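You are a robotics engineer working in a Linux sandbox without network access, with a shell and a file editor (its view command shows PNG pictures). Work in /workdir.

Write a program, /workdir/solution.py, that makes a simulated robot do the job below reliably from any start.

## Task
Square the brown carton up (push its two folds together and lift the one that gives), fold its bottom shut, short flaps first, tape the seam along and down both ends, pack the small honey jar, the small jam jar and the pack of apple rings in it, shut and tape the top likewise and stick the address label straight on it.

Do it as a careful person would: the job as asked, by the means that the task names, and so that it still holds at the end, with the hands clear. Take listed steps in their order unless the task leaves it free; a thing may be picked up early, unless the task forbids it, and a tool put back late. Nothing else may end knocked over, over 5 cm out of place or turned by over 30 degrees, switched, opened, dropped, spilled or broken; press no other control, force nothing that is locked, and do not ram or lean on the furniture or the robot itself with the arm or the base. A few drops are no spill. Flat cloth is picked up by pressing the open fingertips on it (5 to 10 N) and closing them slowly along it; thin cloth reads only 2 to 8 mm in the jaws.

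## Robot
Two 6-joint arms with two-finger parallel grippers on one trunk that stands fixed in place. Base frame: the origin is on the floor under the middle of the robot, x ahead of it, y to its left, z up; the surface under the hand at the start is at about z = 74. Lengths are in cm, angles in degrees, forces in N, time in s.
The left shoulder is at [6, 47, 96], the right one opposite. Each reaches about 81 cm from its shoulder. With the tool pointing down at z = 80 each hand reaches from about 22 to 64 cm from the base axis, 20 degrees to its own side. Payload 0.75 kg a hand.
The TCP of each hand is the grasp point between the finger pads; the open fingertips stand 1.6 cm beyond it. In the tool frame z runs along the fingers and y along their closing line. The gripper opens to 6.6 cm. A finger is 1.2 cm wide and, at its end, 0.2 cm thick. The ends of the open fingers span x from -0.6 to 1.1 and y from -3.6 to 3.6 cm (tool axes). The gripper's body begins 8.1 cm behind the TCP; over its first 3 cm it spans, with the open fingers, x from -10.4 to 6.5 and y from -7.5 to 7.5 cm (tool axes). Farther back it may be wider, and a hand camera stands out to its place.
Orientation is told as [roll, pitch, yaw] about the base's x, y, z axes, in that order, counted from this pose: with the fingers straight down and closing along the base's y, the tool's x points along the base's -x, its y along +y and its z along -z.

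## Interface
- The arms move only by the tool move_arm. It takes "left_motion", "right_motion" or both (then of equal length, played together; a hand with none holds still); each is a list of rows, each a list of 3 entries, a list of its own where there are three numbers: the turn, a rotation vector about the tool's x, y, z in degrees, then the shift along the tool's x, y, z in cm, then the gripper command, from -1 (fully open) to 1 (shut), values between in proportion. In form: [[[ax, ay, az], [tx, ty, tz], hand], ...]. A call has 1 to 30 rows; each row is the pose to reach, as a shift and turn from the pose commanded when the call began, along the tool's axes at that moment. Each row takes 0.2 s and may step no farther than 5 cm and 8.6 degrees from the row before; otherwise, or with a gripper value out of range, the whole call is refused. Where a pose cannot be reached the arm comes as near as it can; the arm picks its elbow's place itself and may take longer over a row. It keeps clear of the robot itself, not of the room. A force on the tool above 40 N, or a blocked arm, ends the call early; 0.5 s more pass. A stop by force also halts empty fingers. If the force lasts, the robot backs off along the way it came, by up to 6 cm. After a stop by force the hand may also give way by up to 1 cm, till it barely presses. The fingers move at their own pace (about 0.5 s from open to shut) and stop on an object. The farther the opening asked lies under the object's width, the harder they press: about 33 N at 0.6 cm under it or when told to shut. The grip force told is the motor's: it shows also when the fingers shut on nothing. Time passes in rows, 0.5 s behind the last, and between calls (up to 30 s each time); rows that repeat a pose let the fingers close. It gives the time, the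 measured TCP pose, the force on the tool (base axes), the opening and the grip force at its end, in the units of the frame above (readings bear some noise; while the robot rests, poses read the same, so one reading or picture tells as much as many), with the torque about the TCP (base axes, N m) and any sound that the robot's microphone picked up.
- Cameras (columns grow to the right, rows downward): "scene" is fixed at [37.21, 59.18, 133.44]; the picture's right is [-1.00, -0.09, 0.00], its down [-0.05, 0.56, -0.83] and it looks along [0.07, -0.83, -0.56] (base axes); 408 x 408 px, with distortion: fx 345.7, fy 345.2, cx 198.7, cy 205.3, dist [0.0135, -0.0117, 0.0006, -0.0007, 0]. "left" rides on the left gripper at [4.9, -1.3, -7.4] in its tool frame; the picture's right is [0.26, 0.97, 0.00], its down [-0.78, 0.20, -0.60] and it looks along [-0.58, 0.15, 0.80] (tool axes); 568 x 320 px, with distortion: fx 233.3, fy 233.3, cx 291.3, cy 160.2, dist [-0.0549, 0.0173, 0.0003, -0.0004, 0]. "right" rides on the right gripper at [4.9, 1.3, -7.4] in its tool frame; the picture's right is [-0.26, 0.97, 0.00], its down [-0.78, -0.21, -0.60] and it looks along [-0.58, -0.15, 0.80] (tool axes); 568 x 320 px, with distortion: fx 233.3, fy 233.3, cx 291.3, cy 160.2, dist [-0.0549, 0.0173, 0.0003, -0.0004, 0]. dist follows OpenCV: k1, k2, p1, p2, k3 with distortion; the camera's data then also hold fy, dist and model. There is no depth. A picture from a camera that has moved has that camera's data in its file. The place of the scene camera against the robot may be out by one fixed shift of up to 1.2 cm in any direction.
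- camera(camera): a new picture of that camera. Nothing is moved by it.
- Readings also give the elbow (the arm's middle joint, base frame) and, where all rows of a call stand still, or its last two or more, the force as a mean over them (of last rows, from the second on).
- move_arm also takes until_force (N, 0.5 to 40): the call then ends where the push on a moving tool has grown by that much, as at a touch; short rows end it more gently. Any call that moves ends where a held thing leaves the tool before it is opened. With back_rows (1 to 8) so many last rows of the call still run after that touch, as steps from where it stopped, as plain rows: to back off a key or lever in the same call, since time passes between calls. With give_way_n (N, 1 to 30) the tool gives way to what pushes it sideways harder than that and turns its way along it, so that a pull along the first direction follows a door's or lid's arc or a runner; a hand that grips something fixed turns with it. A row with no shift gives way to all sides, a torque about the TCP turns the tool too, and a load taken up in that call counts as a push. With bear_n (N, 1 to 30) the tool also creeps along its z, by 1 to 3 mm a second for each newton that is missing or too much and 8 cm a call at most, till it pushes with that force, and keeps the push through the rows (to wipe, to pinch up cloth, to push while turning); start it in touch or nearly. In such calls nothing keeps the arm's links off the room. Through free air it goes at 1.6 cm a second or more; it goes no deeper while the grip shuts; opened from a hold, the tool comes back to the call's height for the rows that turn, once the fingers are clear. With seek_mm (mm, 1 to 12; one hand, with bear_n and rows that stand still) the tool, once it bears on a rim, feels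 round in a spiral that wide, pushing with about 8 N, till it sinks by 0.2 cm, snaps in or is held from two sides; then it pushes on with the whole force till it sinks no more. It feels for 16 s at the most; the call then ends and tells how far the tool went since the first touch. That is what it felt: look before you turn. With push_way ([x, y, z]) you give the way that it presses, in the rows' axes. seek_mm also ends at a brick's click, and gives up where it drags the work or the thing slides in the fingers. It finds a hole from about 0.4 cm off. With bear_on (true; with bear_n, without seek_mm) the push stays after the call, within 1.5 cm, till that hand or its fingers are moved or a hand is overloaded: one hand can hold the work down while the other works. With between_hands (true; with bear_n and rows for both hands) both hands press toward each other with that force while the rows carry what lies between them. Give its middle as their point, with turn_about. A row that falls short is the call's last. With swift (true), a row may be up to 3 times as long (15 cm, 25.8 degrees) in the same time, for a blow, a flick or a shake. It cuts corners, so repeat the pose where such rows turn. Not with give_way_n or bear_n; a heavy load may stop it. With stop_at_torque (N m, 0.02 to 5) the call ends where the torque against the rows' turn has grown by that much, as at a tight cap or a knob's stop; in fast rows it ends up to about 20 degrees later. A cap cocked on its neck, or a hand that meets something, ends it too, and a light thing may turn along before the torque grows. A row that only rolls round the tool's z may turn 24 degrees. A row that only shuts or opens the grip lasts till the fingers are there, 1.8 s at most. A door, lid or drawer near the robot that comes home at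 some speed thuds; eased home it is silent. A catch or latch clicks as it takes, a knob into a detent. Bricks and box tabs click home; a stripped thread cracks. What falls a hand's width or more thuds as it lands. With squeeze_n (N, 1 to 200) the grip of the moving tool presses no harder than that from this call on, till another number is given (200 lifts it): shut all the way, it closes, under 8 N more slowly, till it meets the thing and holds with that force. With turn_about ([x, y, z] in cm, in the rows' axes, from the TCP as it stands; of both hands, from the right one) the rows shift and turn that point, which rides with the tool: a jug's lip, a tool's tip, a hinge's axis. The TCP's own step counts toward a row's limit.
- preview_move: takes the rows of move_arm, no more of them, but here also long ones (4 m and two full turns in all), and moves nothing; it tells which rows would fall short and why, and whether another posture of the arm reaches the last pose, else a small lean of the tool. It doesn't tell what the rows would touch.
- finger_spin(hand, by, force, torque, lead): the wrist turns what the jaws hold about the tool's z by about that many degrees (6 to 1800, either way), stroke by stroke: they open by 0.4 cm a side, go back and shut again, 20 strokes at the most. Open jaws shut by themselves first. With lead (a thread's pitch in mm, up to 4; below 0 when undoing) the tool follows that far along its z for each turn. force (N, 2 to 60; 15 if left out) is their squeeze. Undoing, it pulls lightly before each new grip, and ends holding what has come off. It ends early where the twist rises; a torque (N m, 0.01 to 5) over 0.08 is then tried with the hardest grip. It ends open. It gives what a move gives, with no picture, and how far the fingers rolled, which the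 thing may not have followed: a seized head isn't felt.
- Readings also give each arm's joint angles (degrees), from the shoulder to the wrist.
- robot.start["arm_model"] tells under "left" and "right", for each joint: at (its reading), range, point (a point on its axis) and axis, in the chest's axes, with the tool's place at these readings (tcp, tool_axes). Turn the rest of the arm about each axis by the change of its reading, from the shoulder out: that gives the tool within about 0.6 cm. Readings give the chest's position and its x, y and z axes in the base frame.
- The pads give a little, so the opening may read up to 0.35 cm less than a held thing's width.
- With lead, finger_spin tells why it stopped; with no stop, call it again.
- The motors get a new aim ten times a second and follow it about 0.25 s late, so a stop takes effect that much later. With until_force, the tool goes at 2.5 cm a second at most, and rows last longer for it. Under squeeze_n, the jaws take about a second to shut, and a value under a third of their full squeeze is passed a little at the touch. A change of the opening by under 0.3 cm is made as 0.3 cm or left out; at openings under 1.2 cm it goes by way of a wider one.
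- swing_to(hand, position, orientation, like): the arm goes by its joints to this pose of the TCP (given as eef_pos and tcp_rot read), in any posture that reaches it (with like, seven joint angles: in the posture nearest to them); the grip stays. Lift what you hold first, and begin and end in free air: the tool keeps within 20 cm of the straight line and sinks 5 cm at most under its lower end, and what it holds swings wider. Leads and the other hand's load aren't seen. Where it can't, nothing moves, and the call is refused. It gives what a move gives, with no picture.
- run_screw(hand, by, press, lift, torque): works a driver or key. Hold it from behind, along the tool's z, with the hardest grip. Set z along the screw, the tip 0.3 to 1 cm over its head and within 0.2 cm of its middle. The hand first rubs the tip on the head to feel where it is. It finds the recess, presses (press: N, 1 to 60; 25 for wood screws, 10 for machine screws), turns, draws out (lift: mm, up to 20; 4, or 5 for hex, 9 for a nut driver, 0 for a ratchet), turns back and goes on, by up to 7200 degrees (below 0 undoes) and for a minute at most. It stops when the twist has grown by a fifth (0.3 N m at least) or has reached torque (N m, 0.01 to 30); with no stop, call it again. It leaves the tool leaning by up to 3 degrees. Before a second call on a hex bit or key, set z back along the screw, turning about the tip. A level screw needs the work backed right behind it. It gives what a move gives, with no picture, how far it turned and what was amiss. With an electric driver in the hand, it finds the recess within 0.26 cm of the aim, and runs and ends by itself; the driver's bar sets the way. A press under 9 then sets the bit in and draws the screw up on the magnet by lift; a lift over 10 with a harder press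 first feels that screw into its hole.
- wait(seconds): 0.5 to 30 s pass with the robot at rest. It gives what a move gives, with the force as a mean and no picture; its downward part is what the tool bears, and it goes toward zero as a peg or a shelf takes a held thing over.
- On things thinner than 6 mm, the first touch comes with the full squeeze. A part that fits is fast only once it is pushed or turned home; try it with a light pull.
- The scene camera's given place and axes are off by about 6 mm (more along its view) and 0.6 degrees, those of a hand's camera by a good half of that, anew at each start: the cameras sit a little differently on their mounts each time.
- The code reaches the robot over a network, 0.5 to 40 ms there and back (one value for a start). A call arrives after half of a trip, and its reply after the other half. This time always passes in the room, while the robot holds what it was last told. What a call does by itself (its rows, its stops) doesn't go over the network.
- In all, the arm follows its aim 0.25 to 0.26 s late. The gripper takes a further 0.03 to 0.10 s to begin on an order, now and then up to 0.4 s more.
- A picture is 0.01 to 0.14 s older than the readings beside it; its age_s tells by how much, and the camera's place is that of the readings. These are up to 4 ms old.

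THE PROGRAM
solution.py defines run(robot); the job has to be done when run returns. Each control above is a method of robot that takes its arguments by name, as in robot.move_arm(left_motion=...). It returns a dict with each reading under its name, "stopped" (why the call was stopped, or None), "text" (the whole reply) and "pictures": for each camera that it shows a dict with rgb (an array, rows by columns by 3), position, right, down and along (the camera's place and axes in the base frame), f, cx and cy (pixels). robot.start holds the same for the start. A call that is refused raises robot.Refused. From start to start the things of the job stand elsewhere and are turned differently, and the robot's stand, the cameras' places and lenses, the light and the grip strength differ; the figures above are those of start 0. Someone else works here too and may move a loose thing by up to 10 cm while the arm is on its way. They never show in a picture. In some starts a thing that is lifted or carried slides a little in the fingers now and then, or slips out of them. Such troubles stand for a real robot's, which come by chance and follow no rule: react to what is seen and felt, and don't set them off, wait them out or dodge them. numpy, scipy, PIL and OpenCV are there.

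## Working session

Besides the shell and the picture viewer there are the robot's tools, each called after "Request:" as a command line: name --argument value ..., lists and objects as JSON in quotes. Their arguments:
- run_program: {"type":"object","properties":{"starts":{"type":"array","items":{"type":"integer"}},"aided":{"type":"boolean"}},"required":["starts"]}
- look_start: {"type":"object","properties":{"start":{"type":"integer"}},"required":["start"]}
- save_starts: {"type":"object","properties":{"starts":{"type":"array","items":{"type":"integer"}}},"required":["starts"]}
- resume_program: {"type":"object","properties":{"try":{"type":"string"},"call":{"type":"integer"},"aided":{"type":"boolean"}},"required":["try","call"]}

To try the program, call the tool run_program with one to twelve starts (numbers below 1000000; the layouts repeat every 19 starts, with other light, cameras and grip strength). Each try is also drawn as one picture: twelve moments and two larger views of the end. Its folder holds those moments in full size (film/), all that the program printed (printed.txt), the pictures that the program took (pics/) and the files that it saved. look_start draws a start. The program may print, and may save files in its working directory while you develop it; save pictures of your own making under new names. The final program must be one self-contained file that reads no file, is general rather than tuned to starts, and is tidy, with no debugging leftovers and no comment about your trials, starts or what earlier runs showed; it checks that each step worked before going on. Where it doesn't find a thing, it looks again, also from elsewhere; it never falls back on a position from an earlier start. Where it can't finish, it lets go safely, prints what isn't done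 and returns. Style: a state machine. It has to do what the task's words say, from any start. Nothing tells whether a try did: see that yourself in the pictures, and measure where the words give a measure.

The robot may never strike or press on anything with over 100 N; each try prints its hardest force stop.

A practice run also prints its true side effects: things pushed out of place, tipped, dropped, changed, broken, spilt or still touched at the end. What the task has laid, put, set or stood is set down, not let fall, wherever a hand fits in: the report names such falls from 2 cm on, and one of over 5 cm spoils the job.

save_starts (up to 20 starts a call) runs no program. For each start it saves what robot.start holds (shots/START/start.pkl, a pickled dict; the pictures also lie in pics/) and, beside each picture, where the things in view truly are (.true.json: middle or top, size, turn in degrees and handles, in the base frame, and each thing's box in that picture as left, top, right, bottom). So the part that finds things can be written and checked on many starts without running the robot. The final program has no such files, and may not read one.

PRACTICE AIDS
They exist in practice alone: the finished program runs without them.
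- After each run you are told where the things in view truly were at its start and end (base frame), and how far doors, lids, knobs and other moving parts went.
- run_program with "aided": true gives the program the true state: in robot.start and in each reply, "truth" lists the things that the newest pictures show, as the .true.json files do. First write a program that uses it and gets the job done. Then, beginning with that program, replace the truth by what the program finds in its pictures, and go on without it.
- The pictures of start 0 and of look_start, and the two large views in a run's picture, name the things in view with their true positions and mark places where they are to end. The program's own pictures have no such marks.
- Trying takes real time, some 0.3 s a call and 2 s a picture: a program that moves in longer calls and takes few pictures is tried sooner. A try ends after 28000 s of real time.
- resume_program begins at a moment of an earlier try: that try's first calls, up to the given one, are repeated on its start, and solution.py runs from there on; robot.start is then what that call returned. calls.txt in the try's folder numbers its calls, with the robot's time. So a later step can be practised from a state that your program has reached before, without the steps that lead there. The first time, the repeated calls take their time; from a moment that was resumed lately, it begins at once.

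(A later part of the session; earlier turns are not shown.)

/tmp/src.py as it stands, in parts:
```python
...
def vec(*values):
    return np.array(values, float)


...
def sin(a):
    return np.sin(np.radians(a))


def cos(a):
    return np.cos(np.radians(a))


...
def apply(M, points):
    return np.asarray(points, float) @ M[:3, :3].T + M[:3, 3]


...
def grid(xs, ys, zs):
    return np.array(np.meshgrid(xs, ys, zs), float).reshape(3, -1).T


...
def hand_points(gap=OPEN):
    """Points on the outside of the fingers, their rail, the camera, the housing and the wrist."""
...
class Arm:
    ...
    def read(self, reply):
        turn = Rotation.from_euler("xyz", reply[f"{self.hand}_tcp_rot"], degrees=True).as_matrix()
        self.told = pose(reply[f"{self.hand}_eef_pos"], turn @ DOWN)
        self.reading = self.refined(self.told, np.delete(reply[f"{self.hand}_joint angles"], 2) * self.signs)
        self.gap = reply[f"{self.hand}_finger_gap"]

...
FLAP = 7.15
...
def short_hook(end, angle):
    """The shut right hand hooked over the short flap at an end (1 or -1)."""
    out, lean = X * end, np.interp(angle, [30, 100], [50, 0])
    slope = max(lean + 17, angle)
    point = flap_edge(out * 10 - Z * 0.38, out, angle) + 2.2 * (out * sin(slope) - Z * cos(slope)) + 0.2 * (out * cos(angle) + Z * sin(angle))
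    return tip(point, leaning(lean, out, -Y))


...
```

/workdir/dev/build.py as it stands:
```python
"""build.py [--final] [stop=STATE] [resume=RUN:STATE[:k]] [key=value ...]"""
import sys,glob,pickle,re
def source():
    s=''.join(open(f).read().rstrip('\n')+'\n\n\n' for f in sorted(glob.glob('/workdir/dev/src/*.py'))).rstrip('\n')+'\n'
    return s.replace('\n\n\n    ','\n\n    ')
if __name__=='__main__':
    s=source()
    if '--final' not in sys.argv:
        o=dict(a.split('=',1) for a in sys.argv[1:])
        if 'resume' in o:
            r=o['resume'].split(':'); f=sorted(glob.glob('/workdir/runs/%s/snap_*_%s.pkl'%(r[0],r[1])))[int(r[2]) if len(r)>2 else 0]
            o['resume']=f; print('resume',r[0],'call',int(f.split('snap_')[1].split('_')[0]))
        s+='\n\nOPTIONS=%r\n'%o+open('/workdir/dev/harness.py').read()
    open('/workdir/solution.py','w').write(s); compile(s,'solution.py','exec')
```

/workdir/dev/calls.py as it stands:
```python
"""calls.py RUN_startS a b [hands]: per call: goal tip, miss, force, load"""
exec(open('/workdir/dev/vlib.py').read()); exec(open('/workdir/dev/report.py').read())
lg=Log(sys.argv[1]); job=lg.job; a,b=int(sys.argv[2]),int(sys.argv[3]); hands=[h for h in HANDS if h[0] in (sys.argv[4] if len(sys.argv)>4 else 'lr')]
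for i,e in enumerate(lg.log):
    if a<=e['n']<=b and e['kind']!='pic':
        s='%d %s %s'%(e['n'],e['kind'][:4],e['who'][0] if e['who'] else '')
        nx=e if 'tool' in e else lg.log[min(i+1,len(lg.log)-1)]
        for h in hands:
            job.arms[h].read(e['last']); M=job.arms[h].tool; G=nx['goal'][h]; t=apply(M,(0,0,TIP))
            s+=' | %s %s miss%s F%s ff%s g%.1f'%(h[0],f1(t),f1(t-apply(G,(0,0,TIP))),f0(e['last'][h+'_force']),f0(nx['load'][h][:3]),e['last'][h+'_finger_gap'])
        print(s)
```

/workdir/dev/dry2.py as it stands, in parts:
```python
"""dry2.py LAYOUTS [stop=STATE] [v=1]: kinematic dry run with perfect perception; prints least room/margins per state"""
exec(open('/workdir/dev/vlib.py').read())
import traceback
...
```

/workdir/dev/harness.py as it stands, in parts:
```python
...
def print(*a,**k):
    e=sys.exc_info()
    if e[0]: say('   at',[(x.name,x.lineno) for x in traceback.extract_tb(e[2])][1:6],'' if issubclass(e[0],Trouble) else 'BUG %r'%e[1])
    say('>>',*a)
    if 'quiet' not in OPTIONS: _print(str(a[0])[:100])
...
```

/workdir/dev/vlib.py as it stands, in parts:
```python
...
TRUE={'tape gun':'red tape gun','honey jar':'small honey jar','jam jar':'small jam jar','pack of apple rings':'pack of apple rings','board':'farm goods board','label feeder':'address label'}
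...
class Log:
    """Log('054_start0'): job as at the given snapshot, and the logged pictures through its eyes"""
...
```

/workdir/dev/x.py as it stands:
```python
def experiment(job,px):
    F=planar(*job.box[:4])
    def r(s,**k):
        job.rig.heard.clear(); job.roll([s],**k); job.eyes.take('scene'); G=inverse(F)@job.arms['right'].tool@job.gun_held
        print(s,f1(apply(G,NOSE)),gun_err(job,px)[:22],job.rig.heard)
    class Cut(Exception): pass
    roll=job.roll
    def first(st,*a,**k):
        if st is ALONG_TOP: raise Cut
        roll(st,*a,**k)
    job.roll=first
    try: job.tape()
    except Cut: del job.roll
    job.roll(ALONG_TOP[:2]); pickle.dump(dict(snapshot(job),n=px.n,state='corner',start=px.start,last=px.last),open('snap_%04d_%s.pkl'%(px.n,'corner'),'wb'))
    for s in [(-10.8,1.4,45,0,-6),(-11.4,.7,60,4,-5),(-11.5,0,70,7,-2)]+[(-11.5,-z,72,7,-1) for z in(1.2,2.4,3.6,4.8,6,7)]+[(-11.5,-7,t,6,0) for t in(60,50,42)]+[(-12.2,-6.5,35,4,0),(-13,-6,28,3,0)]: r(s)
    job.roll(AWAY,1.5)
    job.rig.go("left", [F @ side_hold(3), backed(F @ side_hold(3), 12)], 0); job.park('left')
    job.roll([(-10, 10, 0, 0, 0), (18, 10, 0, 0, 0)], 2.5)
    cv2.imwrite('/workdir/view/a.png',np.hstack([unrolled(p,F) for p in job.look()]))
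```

```bash
cd /workdir && for a in "10 178 190" "10 211 222" "9 167 180" "6 164 176" "17 190 202"; do set -- $a; echo "== $a"; python3 dev/calls.py 066_start$1 $2 $3 r| grep -v swin; done; grep "parts that move" -r runs/066_start10/*.txt | cut -c1-100; ls runs/066_start10 | grep -v png
```

```text
== 10 178 190
182 move fold_short:1549 | r (46.5 -25.9 97.5) miss(0.1 0.2 -0.1) F(1 2 3) ff(0 0 0) g0.0
183 move fold_short:1550 | r (46.5 -26.0 96.8) miss(0.1 0.1 0.2) F(2 2 16) ff(0 0 -7) g0.0
184 move fold_short:1551 | r (42.0 -20.2 90.2) miss(0.3 0.0 0.5) F(5 3 20) ff(0 -0 -3) g0.0
185 wait fold_short:1552 | r (41.8 -20.5 89.5) miss(0.1 -0.3 -0.1) F(3 0 7) ff(0 -0 -3) g0.0
186 move fold_short:1553 | r (41.4 -20.0 102.3) miss(-0.3 0.2 -0.3) F(-2 -1 -5) ff(0 0 0) g0.0
189 move park:1128 | r (41.2 -38.1 103.5) miss(0.1 0.0 -0.1) F(9 -2 1) ff(0 0 0) g6.6
== 10 211 222
215 move fold_short:1549 | r (47.1 -26.9 97.4) miss(-0.0 0.1 -0.2) F(2 1 4) ff(0 0 0) g0.0
216 move fold_short:1550 | r (46.8 -26.9 95.5) miss(-0.3 0.1 -1.1) F(2 0 3) ff(0 0 -7) g0.0
217 move fold_short:1551 | r (42.6 -21.1 90.2) miss(0.2 0.1 0.6) F(2 2 19) ff(0 -0 -3) g0.0
218 wait fold_short:1552 | r (42.6 -21.1 90.2) miss(0.2 0.0 0.6) F(1 2 19) ff(0 -0 -3) g0.0
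219 move fold_short:1553 | r (42.2 -21.0 102.5) miss(-0.2 0.2 -0.2) F(-1 -1 -5) ff(0 0 0) g0.0
222 move park:1128 | r (41.1 -38.2 103.5) miss(-0.1 -0.1 -0.1) F(10 -2 0) ff(0 0 0) g6.6
== 9 167 180
171 move fold_short:1549 | r (46.1 -24.9 97.4) miss(-0.1 0.1 -0.2) F(0 0 3) ff(0 0 0) g0.0
172 move fold_short:1550 | r (46.4 -25.1 96.7) miss(0.2 -0.1 0.1) F(2 4 16) ff(0 0 -7) g0.0
173 move fold_short:1551 | r (41.5 -19.5 89.4) miss(0.0 -0.3 -0.2) F(1 0 7) ff(0 -0 -3) g0.0
174 wait fold_short:1552 | r (41.5 -19.6 89.3) miss(0.1 -0.3 -0.3) F(1 -0 5) ff(0 -0 -3) g0.0
175 move fold_short:1553 | r (41.4 -19.2 102.1) miss(-0.0 0.0 -0.6) F(-6 -4 -3) ff(0 0 0) g0.0
179 move park:1128 | r (41.2 -38.1 103.4) miss(-0.0 -0.1 -0.1) F(10 -2 0) ff(0 0 0) g6.6
== 6 164 176
168 move fold_short:1549 | r (46.8 -26.1 97.4) miss(0.1 0.2 -0.2) F(1 1 5) ff(0 0 0) g0.0
169 move fold_short:1550 | r (46.7 -26.2 96.7) miss(0.0 0.1 0.0) F(2 2 14) ff(0 0 -7) g0.0
170 move fold_short:1551 | r (41.9 -20.5 89.6) miss(-0.1 -0.0 -0.1) F(1 3 7) ff(0 -0 -3) g0.0
171 wait fold_short:1552 | r (41.9 -20.5 89.4) miss(-0.1 -0.1 -0.3) F(-0 0 6) ff(0 -0 -3) g0.0
172 move fold_short:1553 | r (41.9 -20.4 102.3) miss(0.0 0.1 -0.4) F(-7 -5 -4) ff(0 0 0) g0.0
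175 move park:1128 | r (41.3 -38.2 103.5) miss(0.1 -0.1 -0.1) F(1 -0 2) ff(0 0 0) g6.6
== 17 190 202
194 move fold_short:1549 | r (45.9 -24.8 97.4) miss(-0.0 0.0 -0.2) F(1 1 3) ff(0 0 0) g0.0
195 move fold_short:1550 | r (46.0 -24.8 97.0) miss(0.1 -0.0 0.3) F(1 3 16) ff(0 0 -7) g0.0
196 move fold_short:1551 | r (41.1 -19.0 89.6) miss(-0.1 0.0 -0.1) F(2 2 6) ff(0 -0 -3) g0.0
197 wait fold_short:1552 | r (41.1 -19.0 89.5) miss(-0.1 -0.0 -0.2) F(1 2 5) ff(0 -0 -3) g0.0
198 move fold_short:1553 | r (41.2 -19.1 102.1) miss(0.1 -0.1 -0.6) F(-7 -6 -4) ff(0 0 0) g0.0
201 move park:1128 | r (39.9 -40.3 118.3) miss(-0.2 -0.0 -0.1) F(8 -2 4) ff(0 0 0) g6.6
calls.txt
film
full.txt
log.pkl
pics
printed.txt
snap_0000_survey.pkl
snap_0069_take_stock.pkl
snap_0106_assess.pkl
snap_0111_align.pkl
snap_0117_assess.pkl
snap_0122_align.pkl
snap_0129_assess.pkl
snap_0134_align.pkl
snap_0134_square.pkl
snap_0152_assess.pkl
snap_0157_stand_up.pkl
snap_0173_assess.pkl
snap_0178_fold_short.pkl
snap_0189_assess.pkl
snap_0194_turn_round.pkl
snap_0206_assess.pkl
snap_0211_fold_short.pkl
snap_0222_assess.pkl
snap_0227_turn_round.pkl
snap_0239_assess.pkl
snap_0244_fold_short.pkl
snap_0255_assess.pkl
snap_0260_turn_round.pkl
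snap_0272_assess.pkl
snap_0277_fold_short.pkl
snap_0288_assess.pkl
snap_0293_turn_round.pkl
snap_0305_assess.pkl
snap_0310_fold_short.pkl
snap_0321_assess.pkl
snap_0326_turn_round.pkl
snap_0338_assess.pkl
snap_0343_fold_short.pkl
snap_0354_assess.pkl
snap_0359_turn_round.pkl
snap_0371_assess.pkl
snap_0376_fold_short.pkl
snap_0387_assess.pkl
snap_0392_turn_round.pkl
snap_0404_assess.pkl
snap_0409_fold_short.pkl
snap_0420_assess.pkl
snap_0425_turn_round.pkl
snap_0437_assess.pkl
snap_0442_fold_short.pkl
snap_0453_assess.pkl
snap_0458_done.pkl
snap_0458_give_up.pkl
snap_0458_turn_round.pkl
solution.py
start.pkl
```

```bash
cd /workdir && cat > /tmp/hk.py <<'E'
exec(open('/workdir/dev/vlib.py').read())
import matplotlib; matplotlib.use('Agg'); import matplotlib.pyplot as plt
fig,ax=plt.subplots(2,4,figsize=(16,8))
for a,angle in zip(ax.ravel(),(0,12,24,36,48,66,84,104)):
    M=short_hook(1,angle); P=apply(M,hand_points(0.0))
    a.plot(P[:,0],P[:,2],'b.',ms=3)
    tri=apply(M,[(-3,0,-5.8),(-.6,0,1.6),(.6,0,1.6),(3,0,-5.8)]); 
    f=apply(M,[(0,-2.46,-5.8),(0,-.2,1.6),(0,.2,1.6),(0,2.46,-5.8)]); a.plot(f[:,0],f[:,2],'b-')
    h=vec(10.175,0,-.38); e=h+FLAP*(Z*cos(angle)-X*sin(angle)); a.plot([10.175,10.175,e[0]],[-16.75,-.38,e[2]],'r-',lw=3); a.plot([-10,10,10,-10,-10],[0,0,7.15,7.15,0],'r:')
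    a.set_aspect('equal'); a.set_xlim(-14,16); a.set_ylim(-8,22); a.set_title(angle); a.grid()
plt.tight_layout(); plt.savefig('/workdir/view/a.png',dpi=70)
E
python3 /tmp/hk.py
```

```text
Traceback (most recent call last):
  File "/tmp/hk.py", line 2, in <module>
    import matplotlib; matplotlib.use('Agg'); import matplotlib.pyplot as plt
    ^^^^^^^^^^^^^^^^^
ModuleNotFoundError: No module named 'matplotlib'
```

```bash
cd /workdir && cat > /tmp/al.py <<'E'
exec(open('/workdir/dev/vlib.py').read())
lg=Log('066_start4','align',0); job=lg.job
print(job.carton,{k:v.round(1) for k,v in job.places.items()})
for k,t in lg.tr.items():
    if k in TRUE.values(): print(k,t['centre'],t['yaw'])
lg2=Log('066_start4','assess',1); print(lg2.job.carton)
for e in lg.log:
    if e['kind']=='pic' and 100<e['n']<125:
        t={t['name']:t for t in e['reply']['truth']}
        print(e['n'],e['cam'],[(k,t[k]['centre'],t[k]['yaw']) for k in ('red tape gun','brown carton') if k in t])
E
python3 /tmp/al.py; python3 dev/calls.py 066_start4 111 118 r; grep -n "side eff\|someone\|moved" runs/066_start4/*.txt | head
```

```text
[ 47.02 -12.74 -80.16   1.67] {'tape gun': array([ 42.5, -37.6,  20.8,  74.1]), 'label feeder': array([ 52.3,  16.2, -86.8,  74. ]), 'board': array([41.2, 16. ,  0.9, 73.8]), 'honey jar': array([41. , 23.3,  2.7, 74.5]), 'jam jar': array([41.2, 16. ,  4.3, 74.8]), 'pack of apple rings': array([41.3,  8.5,  1.2, 74.7])}
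small honey jar [41.3, 23.2, 78.2] 1.0
small jam jar [41.4, 15.9, 78.2] 1.0
pack of apple rings [41.5, 8.5, 78.3] 1.0
address label [52.6, 16.1, 81.5] -87.0
red tape gun [42.4, -37.7, 76.9] 19.0
farm goods board [41.4, 15.9, 74.4] 1.0
[ 43.5 -27.5 -72.    2. ]
104 left [('red tape gun', [42.4, -37.7, 76.9], 19.0), ('brown carton', [46.0, -5.7, 74.2], -80.0)]
107 scene [('red tape gun', [42.4, -37.7, 76.9], 19.0), ('brown carton', [46.0, -5.7, 74.2], -80.0)]
109 left [('red tape gun', [42.4, -37.7, 76.9], 19.0)]
111 right [('red tape gun', [42.4, -37.7, 76.9], 19.0)]
119 scene [('red tape gun', [40.8, -51.9, 76.9], 14.0), ('brown carton', [41.6, -20.4, 74.2], -73.0)]
121 left [('red tape gun', [40.8, -51.9, 76.9], 14.0), ('brown carton', [41.6, -20.4, 74.2], -73.0)]
123 right [('red tape gun', [40.8, -51.9, 76.9], 14.0), ('brown carton', [41.6, -20.4, 74.2], -73.0)]
112 swin travel:1097 | r (44.7 -29.0 91.0) miss(-0.5 -0.2 -0.4) F(-8 -2 -0) ff(0 0 0) g6.6
113 swin travel:1097 | r (46.9 -15.1 83.1) miss(-0.5 -0.4 -0.6) F(-8 -6 1) ff(0 0 0) g6.6
114 move align:1457 | r (47.3 -14.7 75.8) miss(-0.1 -0.0 -0.4) F(2 1 3) ff(0 0 0) g6.6
115 move align:1458 | r (47.1 -14.8 75.1) miss(-0.2 -0.1 0.4) F(0 -2 32) ff(0 0 -14) g6.6
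116 move align:1459 | r (44.0 -29.1 75.1) miss(-0.1 0.3 0.4) F(8 10 14) ff(-1 -5 -14) g6.6
117 move align:1460 | r (44.1 -29.6 83.3) miss(-0.0 -0.2 -0.4) F(-1 0 -4) ff(0 0 0) g6.6
118 swin travel:1097 | r (41.2 -38.1 101.9) miss(-0.0 0.0 -1.7) F(1 -0 -5) ff(0 0 0) g6.6
runs/066_start4/full.txt:5:     moved 119 brown carton (46 -6 74) (42 -20 74) (20 10 0) -73.0
runs/066_start4/full.txt:6:     moved 119 red tape gun (42 -38 77) (41 -52 77) (31 12 6) 14.0
```

View /workdir/runs/066_start4/film.png

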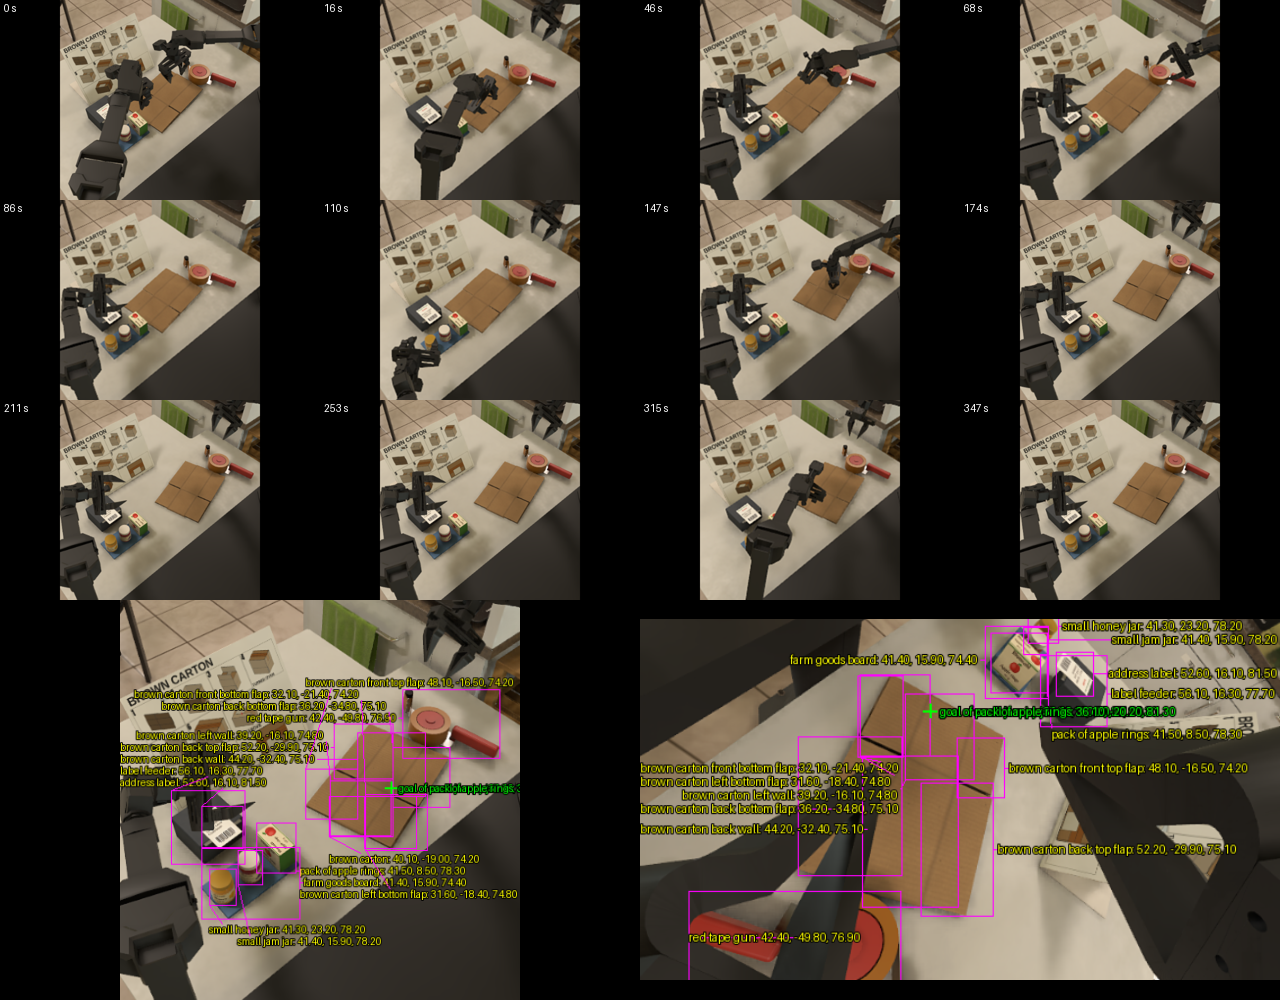

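```bash
cd /workdir && grep -h "moved" runs/06[56]_start*/full.txt | grep -v "brown carton\|nothing moved" | cut -c1-110 | head -40; echo; python3 dev/brief.py 066 17 | cut -c600-3800; echo; python3 dev/brief.py 066 6 | cut -c600-1500
```

```text
     moved 181 small honey jar (35 4 78) (32 12 78) (5 5 7) -158.0
     moved 181 small jam jar (33 12 78) (29 19 78) (5 5 7) -158.0
     moved 181 pack of apple rings (32 19 78) (26 26 78) (8 4 7) -158.0
     moved 181 farm goods board (33 12 74) (29 19 74) (10 20 1) -158.0
     moved 85 apple (24 -83 73) (25 -92 74) (8 8 7) -99.0
     moved 178 small honey jar (36 13 78) (36 18 78) (5 5 7) -17.0
     moved 178 small jam jar (35 6 78) (35 10 78) (5 5 7) -6.0
     moved 178 pack of apple rings (33 -1 78) (35 -2 77) (8 4 7) -6.0
     moved 178 farm goods board (35 6 74) (35 12 74) (10 20 1) -7.0
     moved 189 pack of apple rings (35 -2 77) (34 -3 76) (8 4 7) -24.0
     moved 262 pack of apple rings (34 -3 76) (31 -2 76) (8 4 7) -15.0
     moved 293 red tape gun (48 -52 77) (59 -40 101) (31 12 6) 130.0
     moved 349 red tape gun (59 -40 101) (49 -52 77) (31 12 6) 7.0
     moved 360 red tape gun (49 -52 77) (59 -39 101) (31 12 6) 130.0
     moved 119 red tape gun (42 -38 77) (41 -52 77) (31 12 6) 14.0
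     moved 252 red tape gun (44 -44 77) (37 -32 77) (31 12 6) -34.0
     moved 333 apple (24 -83 73) (25 -92 74) (8 8 7) -99.0
     moved 350 apple (25 -92 74) (24 -83 73) (7 7 6) -43.0
     moved 359 apple (25 -92 74) (24 -83 73) (7 7 6) -43.0
     moved 458 apple (24 -83 73) (25 -92 74) (8 8 7) -99.0
     moved 484 apple (25 -92 74) (24 -83 73) (7 7 6) -43.0
     moved 506 apple (25 -92 74) (24 -83 73) (7 7 6) -43.0
     moved 525 apple (25 -92 74) (24 -83 73) (7 7 6) -43.0
     moved 559 apple (24 -83 73) (25 -92 74) (8 8 7) -99.0
     moved 607 apple (25 -92 74) (24 -83 73) (7 7 6) -43.0

0 61) | fold_far_long | 256(40.6 -18.4 -49.6)(92 48 88 0 85) | fold_near_long | 272(40.8 -18.1 -49.6)(91 48 87 49 87) | 280 press_shut true(40.7 -18.1 -49.6)(90 90 90 90 90) | take_gun | moved 293 red tape gun (48 -52 77) (59 -40 101) (31 12 6) 130.0 | 311 tape ..r.r..r.rrrr....rrr.rr..r.s... | return_gun | >> check_tape: the tape is incomplete | 334 check_tape (2 55 63 60 62 65 61 61 61 56 61 57 44 39) true(40.9 -17.6 -49.5)(90 90 90 90 90) | 339(40.9 -17.6 -49.5)(90 90 90 90 90) | 347 press_shut true(40.9 -17.7 -49.3)(90 90 90 90 90) | moved 349 red tape gun (59 -40 101) (49 -52 77) (31 12 6) 7.0 | take_gun | moved 360 red tape gun (49 -52 77) (59 -39 101) (31 12 6) 130.0 | 378 tape ..r.r..r.rrr....rrr.rr..r.s... | return_gun | 400 check_tape (1 50 62 60 62 55 62 55 53 55 55 55 27 19) true(40.6 -17.1 -48.1)(90 90 90 90 90) | 405(40.6 -17.1 -48.1)(90 90 90 90 90) | !! 412 turn_over:1751 row 6 (left hand): the arm was blocked; the commanded pose is now the measured one | @turn_over:1751/carry:1742 | >> turn_over: stopped in row 6 (left hand): the arm was blocked; the commanded pose is now the measured one | turn_over | 423(40.7 -16.3 -41.8)(90 90 90 90 90) | !! 435 turn_over:1754 heard: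 thud | row 8 (right hand):  at 56 N | @turn_over:1754/carry:1742 | >> turn_over: stopped in row 8 (right hand): the force on the tool passed its limit at 56 N (the readings are  | turn_over | @assess:1324/g:55 | >> assess: the carton is not found | 447(39.4 -19.4 -125.0)(89 -0 7 -1 -1) ERR(1.2 3.2 82.9 6.9)(1 88 83 88 91) | @assess:1324/g:55 | >>same | 452(39.4 -19.4 -125.0)(89 -0 7 -1 -1) ERR(1.2 3.2 82.9 6.9)(1 88 83 88 91) | @assess:1324/g:55 | >>same | 457(39.4 -19.4 -125.0)(89 -0 7 -1 -1) ERR(1.2 3.2 82.9 6.9)(1 88 83 88 91) | @assess:1324/g:55 | >>same | 462(39.4 -19.4 -125.0)(89 -0 7 -1 -1) ERR(1.2 3.2 82.9 6.9)(1 88 83 88 91) | @assess:1324/g:55 | >>same | 467(39.4 -19.4 -125.0)(89 -0 7 -1 -1) ERR(1.2 3.2 82.9 6.9)(1 88 83 88 91) | @assess:1324/g:55 | >>same | 472(39.4 -19.4 -125.0)(89 -0 7 -1 -1) ERR(1.2 3.2 82.9 6.9)(1 88 83 88 91) | @assess:1324/g:55 | >>same | 477(39.4 -19.4 -125.0)(89 -0 7 -1 -1) ERR(1.2 3.2 82.9 6.9)(1 88 83 88 91) | @assess:1324/g:55 | >>same | 482(39.4 -19.4 -125.0)(89 -0 7 -1 -1) ERR(1.2 3.2 82.9 6.9)(1 88 83 88 91) | @assess:1324/g:55 | >>same | 487(39.4 -19.4 -125.0)(89 -0 7 -1 -1) ERR(1.2 3.2 82.9 6.9)(1 88 83 88 91) | @assess:1324/g:55 | >>same | 492(39.4 -19.4 -125.0)(89 -0 7 -1 -1) ERR(1.2 3.2 82.9 6.9)(1 88 83 88 91) | @assess:1324/g:55 | >>same | 497(39.4 -19.4 -125.0)(89 -0 7 -1 -1) ERR(1.2 3.2 82.9 6.9)(1 88 83 88 91) | @assess:1324/g:55 | >>same | 502(39.4 -19.4 -125.0)(89 -0 7 -1 -1) ERR(1.2 3.2 82.9 6.9)(1 88 83 88 91) | @assess:1324/g:55 | >>same | 507(39.4 -19.4 -125.0)(89 -0 7 -1 -1) ERR(1.2 3.2 82.9 6.9)(1 88 83 88 91) | @assess:1324/g:55 | >>same | 512(39.4 -19.4 -125.0)(89 -0 7 -1 -1) ERR(1.2 3.2 82.9 6.9)(1 88 83 88 91) | >> recover: tried too often | >> Not finished: the goods are not all packed; its top is not taped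 shut; the label is not stuck on | give_up

ose is now the measured one | @take_gun:1628/go:383 | >> take_gun: stopped in row 27 (right hand): the held thing left the tool; the commanded pose is now the measu | take_gun | 251 | moved 252 red tape gun (44 -44 77) (37 -32 77) (31 12 6) -34.0 | @take_stock:1406/find_things:1248 | >> take_stock: not found: tape gun | 303 take_stock ERR tape(7.4 -11.8 40.7) | 303 | moved 333 apple (24 -83 73) (25 -92 74) (8 8 7) -99.0 | moved 350 apple (25 -92 74) (24 -83 73) (7 7 6) -43.0 | @take_stock:1406/find_things:1248 | >>same | 355 take_stock ERR tape(7.4 -11.8 40.7) | 355 | moved 359 apple (25 -92 74) (24 -83 73) (7 7 6) -43.0 | @take_stock:1406/find_things:1248 | >>same | 404 take_stock ERR tape(7.4 -11.8 40.7) | 404 | moved 458 apple (24 -83 73) (25 -92 74) (8 8 7) -99.0 | @take_stock:1406/find_things:1248 | >>same | 459 take_stock ERR tape(7.4 -11.8 40.7) | 459 | moved 484 apple (25 -92 74) 
```

```bash
cd /workdir && sed -n 1749,1757p runs/066_start17/solution.py | cut -c1-170; python3 dev/calls.py 066_start17 405 440 | cut -c1-210; echo; python3 dev/calls.py 065_start18 330 385 | grep -i "carry\|turn_over" | cut -c1-210
```

```text
        self.rig.move({hand: (start @ corner_grip(end, 47), 0, 5) for hand, end in ends.items()}, step=1)
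        carry([(start, 47)], hold=1)
        carry([(shifted(start, 5 * Z), 40), aloft[0]], step=1.5, turn=5)
        carry(aloft)
        down = carton(*landing, TABLE + 6.1, 180)
        carry([(shifted(down, 7 * Z), -40), (shifted(down, 2 * Z), -47)], step=1.5, turn=5)
        carry([(shifted(down, -0.5 * Z), -47)], step=0.5)
        self.carton = np.r_[landing - (0, 0, 90), RIM_ON_BOTTOM, 90, np.zeros(4)]
        self.rig.move({hand: (None, 0, None) for hand in HANDS})
406 swin travel:1097 | l (39.2 -2.4 93.9) miss(-0.2 0.4 -0.8) F(-6 8 -0) ff(0 0 0) g6.6 | r (40.7 -40.5 117.2) miss(0.7 -0.2 -1.1) F(6 -1 1) ff(0 0 0) g6.6
407 swin travel:1097 | l (39.2 -2.5 93.9) miss(-0.2 0.3 -0.8) F(-5 6 0) ff(0 0 0) g6.6 | r (42.0 -31.2 94.8) miss(0.1 -0.2 0.0) F(-0 -1 3) ff(0 0 0) g6.6
408 move turn_over:1748 | l (39.2 -2.9 84.3) miss(-0.2 0.0 -0.5) F(2 -1 2) ff(0 0 0) g5.0 | r (42.0 -31.3 84.7) miss(0.0 -0.2 0.0) F(2 0 3) ff(0 0 0) g5.0
409 move turn_over:1749 | l (39.6 -6.3 84.3) miss(0.4 0.6 -0.5) F(-7 14 3) ff(0 0 0) g5.1 | r (42.9 -28.0 84.6) miss(0.7 -0.9 -0.1) F(-3 -6 2) ff(0 0 0) g5.0
410 move carry:1742 | l (39.3 -6.4 84.1) miss(0.0 0.0 0.0) F(-0 3 0) ff(0 0 0) g5.2 | r (42.8 -28.0 84.7) miss(0.0 0.0 0.0) F(-1 -2 -0) ff(0 0 0) g4.9
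411 move carry:1742 | l (39.4 -6.6 84.4) miss(0.3 0.3 -0.3) F(-5 23 -6) ff(1 -12 0) g5.2 | r (43.0 -28.0 85.4) miss(0.7 -0.9 0.7) F(10 -23 -3) ff(-1 12 0) g5.0
412 move carry:1742 | l (38.4 -6.4 84.0) miss(0.0 0.0 0.0) F(-2 0 -1) ff(0 0 0) g5.9 | r (42.6 -26.8 90.4) miss(0.0 0.0 0.0) F(-1 -1 1) ff(0 0 0) g4.7
413 move withdraw:1134 | l (38.8 -2.5 95.8) miss(-0.1 0.3 0.4) F(2 -3 -4) ff(0 0 0) g5.0 | r (42.6 -26.8 90.3) miss(0.0 -0.0 -0.1) F(-2 -1 0) ff(0 0 0) g5.0
414 move withdraw:1134 | l (38.8 -2.4 96.0) miss(-0.0 0.4 0.6) F(2 -3 -4) ff(0 0 0) g5.0 | r (42.2 -30.7 102.1) miss(-0.1 0.0 0.6) F(0 0 -4) ff(0 0 0) g5.0
415 swin travel:1097 | l (41.4 13.1 102.3) miss(0.3 -0.1 -2.0) F(8 -5 -2) ff(0 0 0) g5.0 | r (42.2 -30.7 102.2) miss(-0.1 -0.0 0.6) F(1 1 -4) ff(0 0 0) g5.0
416 move park:1128 | l (41.1 13.2 104.2) miss(0.0 0.0 -0.1) F(2 -1 -4) ff(0 0 0) g6.6 | r (42.2 -30.7 102.2) miss(-0.1 -0.0 0.7) F(1 1 -3) ff(0 0 0) g5.0
417 swin travel:1097 | l (41.1 13.2 104.3) miss(0.0 0.0 -0.0) F(2 -2 -4) ff(0 0 0) g6.6 | r (40.3 -40.3 117.5) miss(0.3 0.0 -0.9) F(-4 1 -4) ff(0 0 0) g5.0
418 move park:1128 | l (41.1 13.2 104.3) miss(0.0 0.0 -0.0) F(2 -3 -3) ff(0 0 0) g6.6 | r (40.0 -40.4 118.4) miss(-0.0 -0.1 0.0) F(1 1 -4) ff(0 0 0) g6.6
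420 wait look:1164 | l (41.1 13.2 104.4) miss(0.0 0.0 0.0) F(3 -2 -3) ff(0 0 0) g6.6 | r (40.0 -40.4 118.4) miss(-0.0 -0.1 0.1) F(1 0 -3) ff(0 0 0) g6.6
422 wait look:1164 | l (41.2 13.2 104.4) miss(0.1 0.0 0.1) F(3 -2 -2) ff(0 0 0) g6.6 | r (40.0 -40.4 118.5) miss(-0.1 -0.1 0.1) F(2 0 -3) ff(0 0 0) g6.6
424 swin travel:1097 | l (37.6 -1.9 93.9) miss(-0.3 0.4 -0.9) F(-5 8 1) ff(0 0 0) g6.6 | r (40.0 -40.4 118.6) miss(-0.0 -0.1 0.2) F(2 1 -1) ff(0 0 0) g6.6
425 swin travel:1097 | l (37.6 -1.9 93.9) miss(-0.2 0.4 -0.8) F(-4 6 -0) ff(0 0 0) g6.6 | r (43.5 -30.2 94.7) miss(0.0 -0.1 -0.0) F(1 -1 3) ff(0 0 0) g6.6
426 move turn_over:1748 | l (37.7 -2.1 84.5) miss(-0.1 0.2 -0.2) F(2 -1 3) ff(0 0 0) g5.0 | r (43.5 -30.1 84.6) miss(0.1 -0.0 -0.1) F(1 0 2) ff(0 0 0) g5.0
427 move turn_over:1749 | l (38.3 -5.8 84.4) miss(0.2 0.5 -0.3) F(-7 13 5) ff(0 0 0) g5.0 | r (43.9 -26.9 84.6) miss(0.7 -0.8 -0.1) F(-3 -8 2) ff(0 0 0) g5.0
428 move carry:1742 | l (38.1 -5.9 84.3) miss(0.0 0.0 0.0) F(-2 1 1) ff(0 0 0) g5.0 | r (43.9 -27.0 84.6) miss(0.0 0.0 0.0) F(-2 -1 0) ff(0 0 0) g5.0
429 move carry:1742 | l (38.1 -6.0 84.4) miss(0.0 0.0 0.0) F(-1 4 0) ff(0 0 0) g4.4 | r (44.3 -27.3 85.2) miss(0.0 0.0 0.0) F(1 -4 2) ff(0 0 0) g5.0
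430 move carry:1742 | l (37.4 -6.6 84.7) miss(-0.6 -0.3 -0.0) F(-11 21 -5) ff(3 -12 0) g5.3 | r (44.2 -26.9 85.2) miss(0.9 -0.9 0.5) F(7 -22 5) ff(-3 12 0) g5.3
431 move carry:1742 | l (36.0 -5.5 99.0) miss(-0.9 -0.5 1.0) F(-6 10 3) ff(2 -12 0) g5.2 | r (41.7 -25.2 98.3) miss(0.6 -0.2 0.3) F(8 -13 3) ff(-2 12 0) g5.2
432 move carry:1742 | l (38.3 -4.8 96.1) miss(0.0 0.0 0.0) F(-0 2 0) ff(0 0 0) g5.0 | r (40.2 -25.3 100.8) miss(0.0 0.0 0.0) F(1 -3 1) ff(0 0 0) g4.3
433 move carry:1742 | l (41.5 -4.9 98.6) miss(0.3 0.1 0.6) F(4 14 -5) ff(-2 -12 0) g5.1 | r (37.1 -25.0 98.4) miss(0.2 0.0 0.4) F(-0 -16 3) ff(2 12 -0) g5.1
434 move carry:1742 | l (40.8 -5.4 94.5) miss(0.0 0.0 0.0) F(-0 3 0) ff(0 0 0) g5.0 | r (37.0 -26.1 93.8) miss(0.0 0.0 0.0) F(-0 -1 1) ff(0 0 0) g4.2
435 move carry:1742 | l (36.8 -8.2 88.7) miss(0.0 0.0 0.0) F(4 -6 -3) ff(0 0 0) g4.8 | r (37.4 -24.6 90.6) miss(0.0 0.0 0.0) F(-0 1 0) ff(0 0 0) g5.0
436 move withdraw:1134 | l (36.1 -4.0 101.7) miss(-0.1 0.3 1.9) F(0 -0 -4) ff(0 0 0) g4.8 | r (37.4 -24.6 90.6) miss(-0.0 -0.0 0.0) F(0 2 -0) ff(0 0 0) g5.0
437 move withdraw:1134 | l (36.1 -4.0 101.9) miss(-0.0 0.3 2.1) F(1 -3 -4) ff(0 0 0) g4.8 | r (37.9 -28.8 102.0) miss(0.0 -0.1 0.5) F(1 1 -5) ff(0 0 0) g5.0
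438 swin travel:1097 | l (41.3 13.1 102.9) miss(0.2 -0.1 -1.4) F(5 -3 0) ff(0 0 0) g4.8 | r (38.0 -28.9 102.1) miss(0.1 -0.2 0.6) F(0 1 -5) ff(0 0 0) g5.0
439 move park:1128 | l (41.1 13.2 104.2) miss(0.0 -0.0 -0.2) F(1 -2 -5) ff(0 0 0) g6.5 | r (38.0 -28.9 102.1) miss(0.1 -0.2 0.6) F(2 2 -4) ff(0 0 0) g5.0
440 swin travel:1097 | l (41.1 13.2 104.2) miss(0.0 -0.0 -0.1) F(2 -1 -3) ff(0 0 0) g6.5 | r (40.5 -34.1 110.2) miss(-0.2 0.1 -0.5) F(-7 1 -3) ff(0 0 0) g5.0

344 move turn_over:1571 | l (40.0 -4.1 84.2) miss(0.1 0.0 -0.5) F(2 -3 4) ff(0 0 0) g5.0 | r (40.1 -32.5 84.7) miss(0.2 0.0 0.0) F(1 -0 4) ff(0 0 0) g5.0
345 move turn_over:1572 | l (39.5 -7.4 84.2) miss(0.2 0.6 -0.5) F(-12 18 3) ff(0 0 0) g5.1 | r (41.0 -29.3 84.8) miss(0.5 -0.8 0.1) F(-5 -8 3) ff(0 0 0) g5.1
346 move carry:1565 | l (39.5 -7.7 84.2) miss(0.2 0.4 -0.5) F(-13 34 4) ff(0 -12 0) g5.2 | r (41.1 -29.2 84.8) miss(0.6 -0.7 0.1) F(4 -21 3) ff(-0 12 0) g5.2
347 move carry:1565 | l (36.4 -5.4 97.2) miss(-0.5 -0.4 -0.8) F(4 3 -5) ff(2 -12 0) g5.2 | r (41.4 -25.2 97.9) miss(0.3 -0.1 -0.1) F(-3 -12 2) ff(-2 12 0) g5.1
348 move carry:1565 | l (41.2 -4.9 96.8) miss(0.2 0.1 -1.0) F(2 13 -4) ff(-2 -12 0) g5.1 | r (36.6 -24.9 98.1) miss(-0.3 0.1 -0.1) F(-2 -13 3) ff(2 12 -0) g5.1
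349 move carry:1565 | l (41.4 -5.0 97.0) miss(0.2 0.0 -1.0) F(2 13 -5) ff(-2 -12 0) g5.1 | r (36.6 -24.9 97.8) miss(-0.3 0.1 -0.2) F(-2 -11 2) ff(2 12 -0) g5.1
350 move carry:1565 | l (39.7 -6.5 82.0) miss(0.3 0.3 -0.1) F(-5 21 2) ff(0 -12 0) g5.1 | r (38.5 -27.2 82.0) miss(-0.2 -0.0 -0.1) F(1 -13 3) ff(-0 12 -0) g5.1
351 move carry:1565 | l (40.0 -6.8 80.8) miss(0.7 -0.1 1.2) F(-2 20 14) ff(0 -12 0) g5.2 | r (38.5 -27.4 79.9) miss(-0.1 -0.1 0.3) F(-2 -18 13) ff(-0 12 -0) g5.2
352 move turn_over:1581 | l (40.0 -6.4 79.4) miss(0.0 0.0 0.0) F(-3 4 -0) ff(0 0 0) g4.9 | r (38.8 -27.4 79.5) miss(0.0 0.0 0.0) F(1 -1 0) ff(0 0 0) g5.0
353 move turn_over:1581 | l (39.9 -6.5 79.8) miss(0.6 0.3 0.2) F(7 -3 -6) ff(0 0 0) g5.0 | r (38.9 -27.4 79.8) miss(0.3 -0.2 0.2) F(5 -5 -6) ff(0 0 0) g5.0
354 move turn_over:1582 | l (38.5 -1.8 95.1) miss(-0.0 0.1 1.0) F(-1 1 -5) ff(0 0 0) g4.9 | r (39.6 -32.2 94.7) miss(0.0 -0.0 0.6) F(1 -0 -4) ff(0 0 0) g4.9
```

View /workdir/runs/066_start17/film.png

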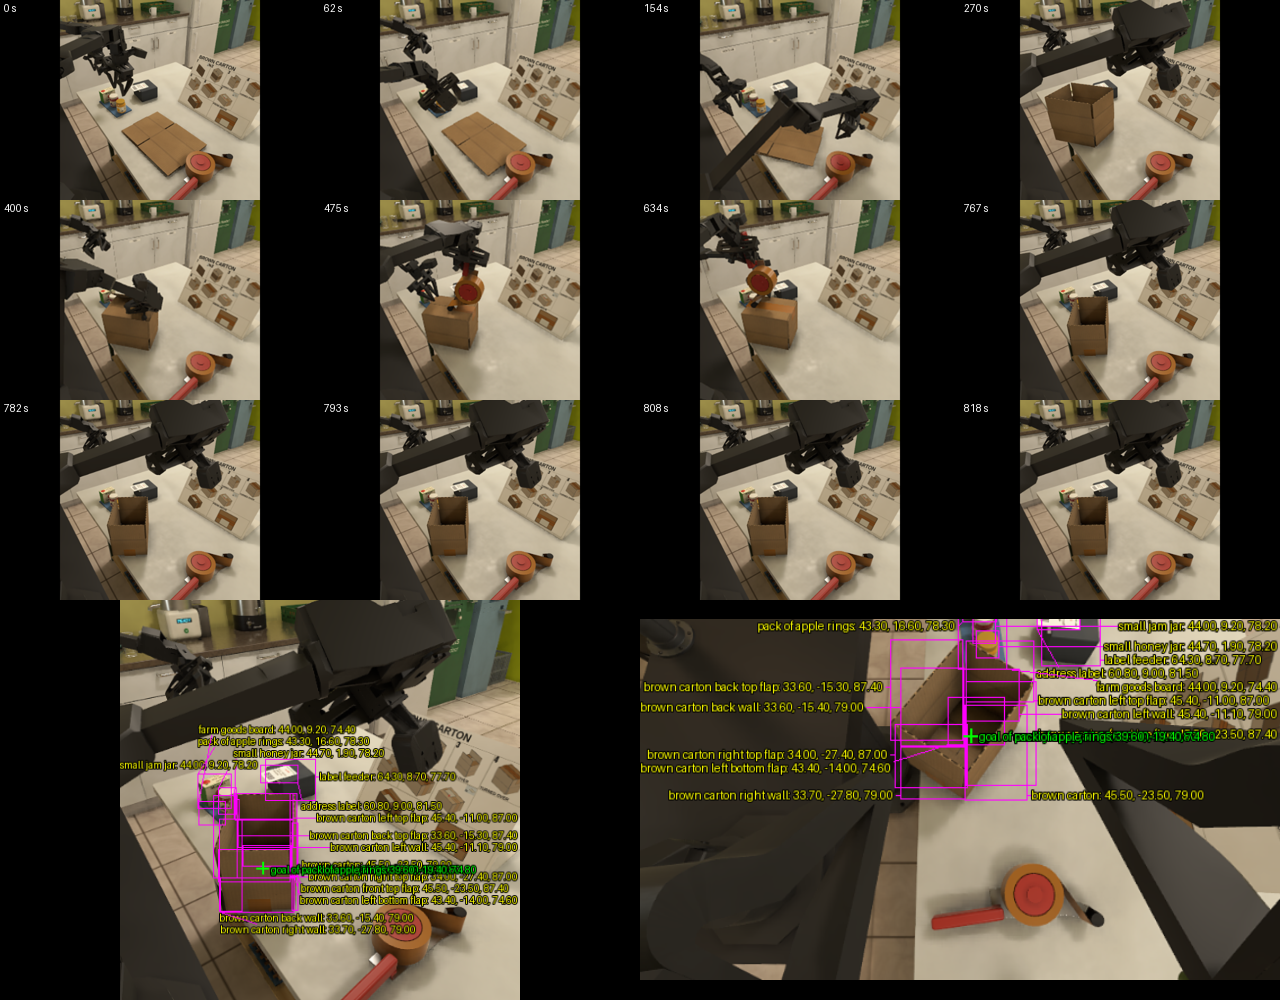

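```bash
cd /workdir && ls runs/06*/tape_*.png && python3 -c "
import cv2,numpy as np
ims=[cv2.imread(f) for f in ('runs/066_start17/tape_334.png','runs/066_start17/tape_400.png')]
cv2.imwrite('view/a.png',np.vstack(ims))" && cat dev/gunlog.py && python3 dev/gunlog.py 066_start17 290 312
```

```text
runs/065_start18/tape_341.png
runs/065_start18/tape_618.png
runs/065_start18/tape_742.png
runs/066_start17/tape_334.png
runs/066_start17/tape_400.png
"""gunlog.py RUN a b: believed roller (u,w,z,tilt) vs truth where known"""
exec(open('/workdir/dev/vlib.py').read()); exec(open('/workdir/dev/report.py').read())
lg=Log(sys.argv[1],'tape',int(sys.argv[4]) if len(sys.argv)>4 else 0); job=lg.job; a,b=int(sys.argv[2]),int(sys.argv[3]); F=planar(*job.box[:4])
def st(G):
    R=np.column_stack([-Z,X,-Y]).T@G[:3,:3]; return f1(apply(G,NOSE))+' t%.0f'%heading(R[:,0])
for i,e in enumerate(lg.log):
    if a<=e['n']<=b and e['kind']!='pic':
        job.arms['right'].read(e['last']); M=job.arms['right'].tool; nx=e if 'tool' in e else lg.log[min(i+1,len(lg.log)-1)]
        s='%d %s goal%s is%s F%s g%.2f'%(e['n'],e['who'][:2][-1],st(inverse(F)@nx['goal']['right']@job.gun_held),st(inverse(F)@M@job.gun_held),f0(F[:3,:3].T@e['last']['right_force']),e['last']['right_finger_gap'])
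        job.arms['left'].read(e['last']); s+=' L'+f1(apply(inverse(F)@job.arms['left'].tool,Z*TIP))
        print(s)Traceback (most recent call last):
  File "/workdir/dev/gunlog.py", line 3, in <module>
    lg=Log(sys.argv[1],'tape',int(sys.argv[4]) if len(sys.argv)>4 else 0); job=lg.job; a,b=int(sys.argv[2]),int(sys.argv[3]); F=planar(*job.box[:4])
                                                                                                                                        ^^^^^^^
AttributeError: 'Job' object has no attribute 'box'
```

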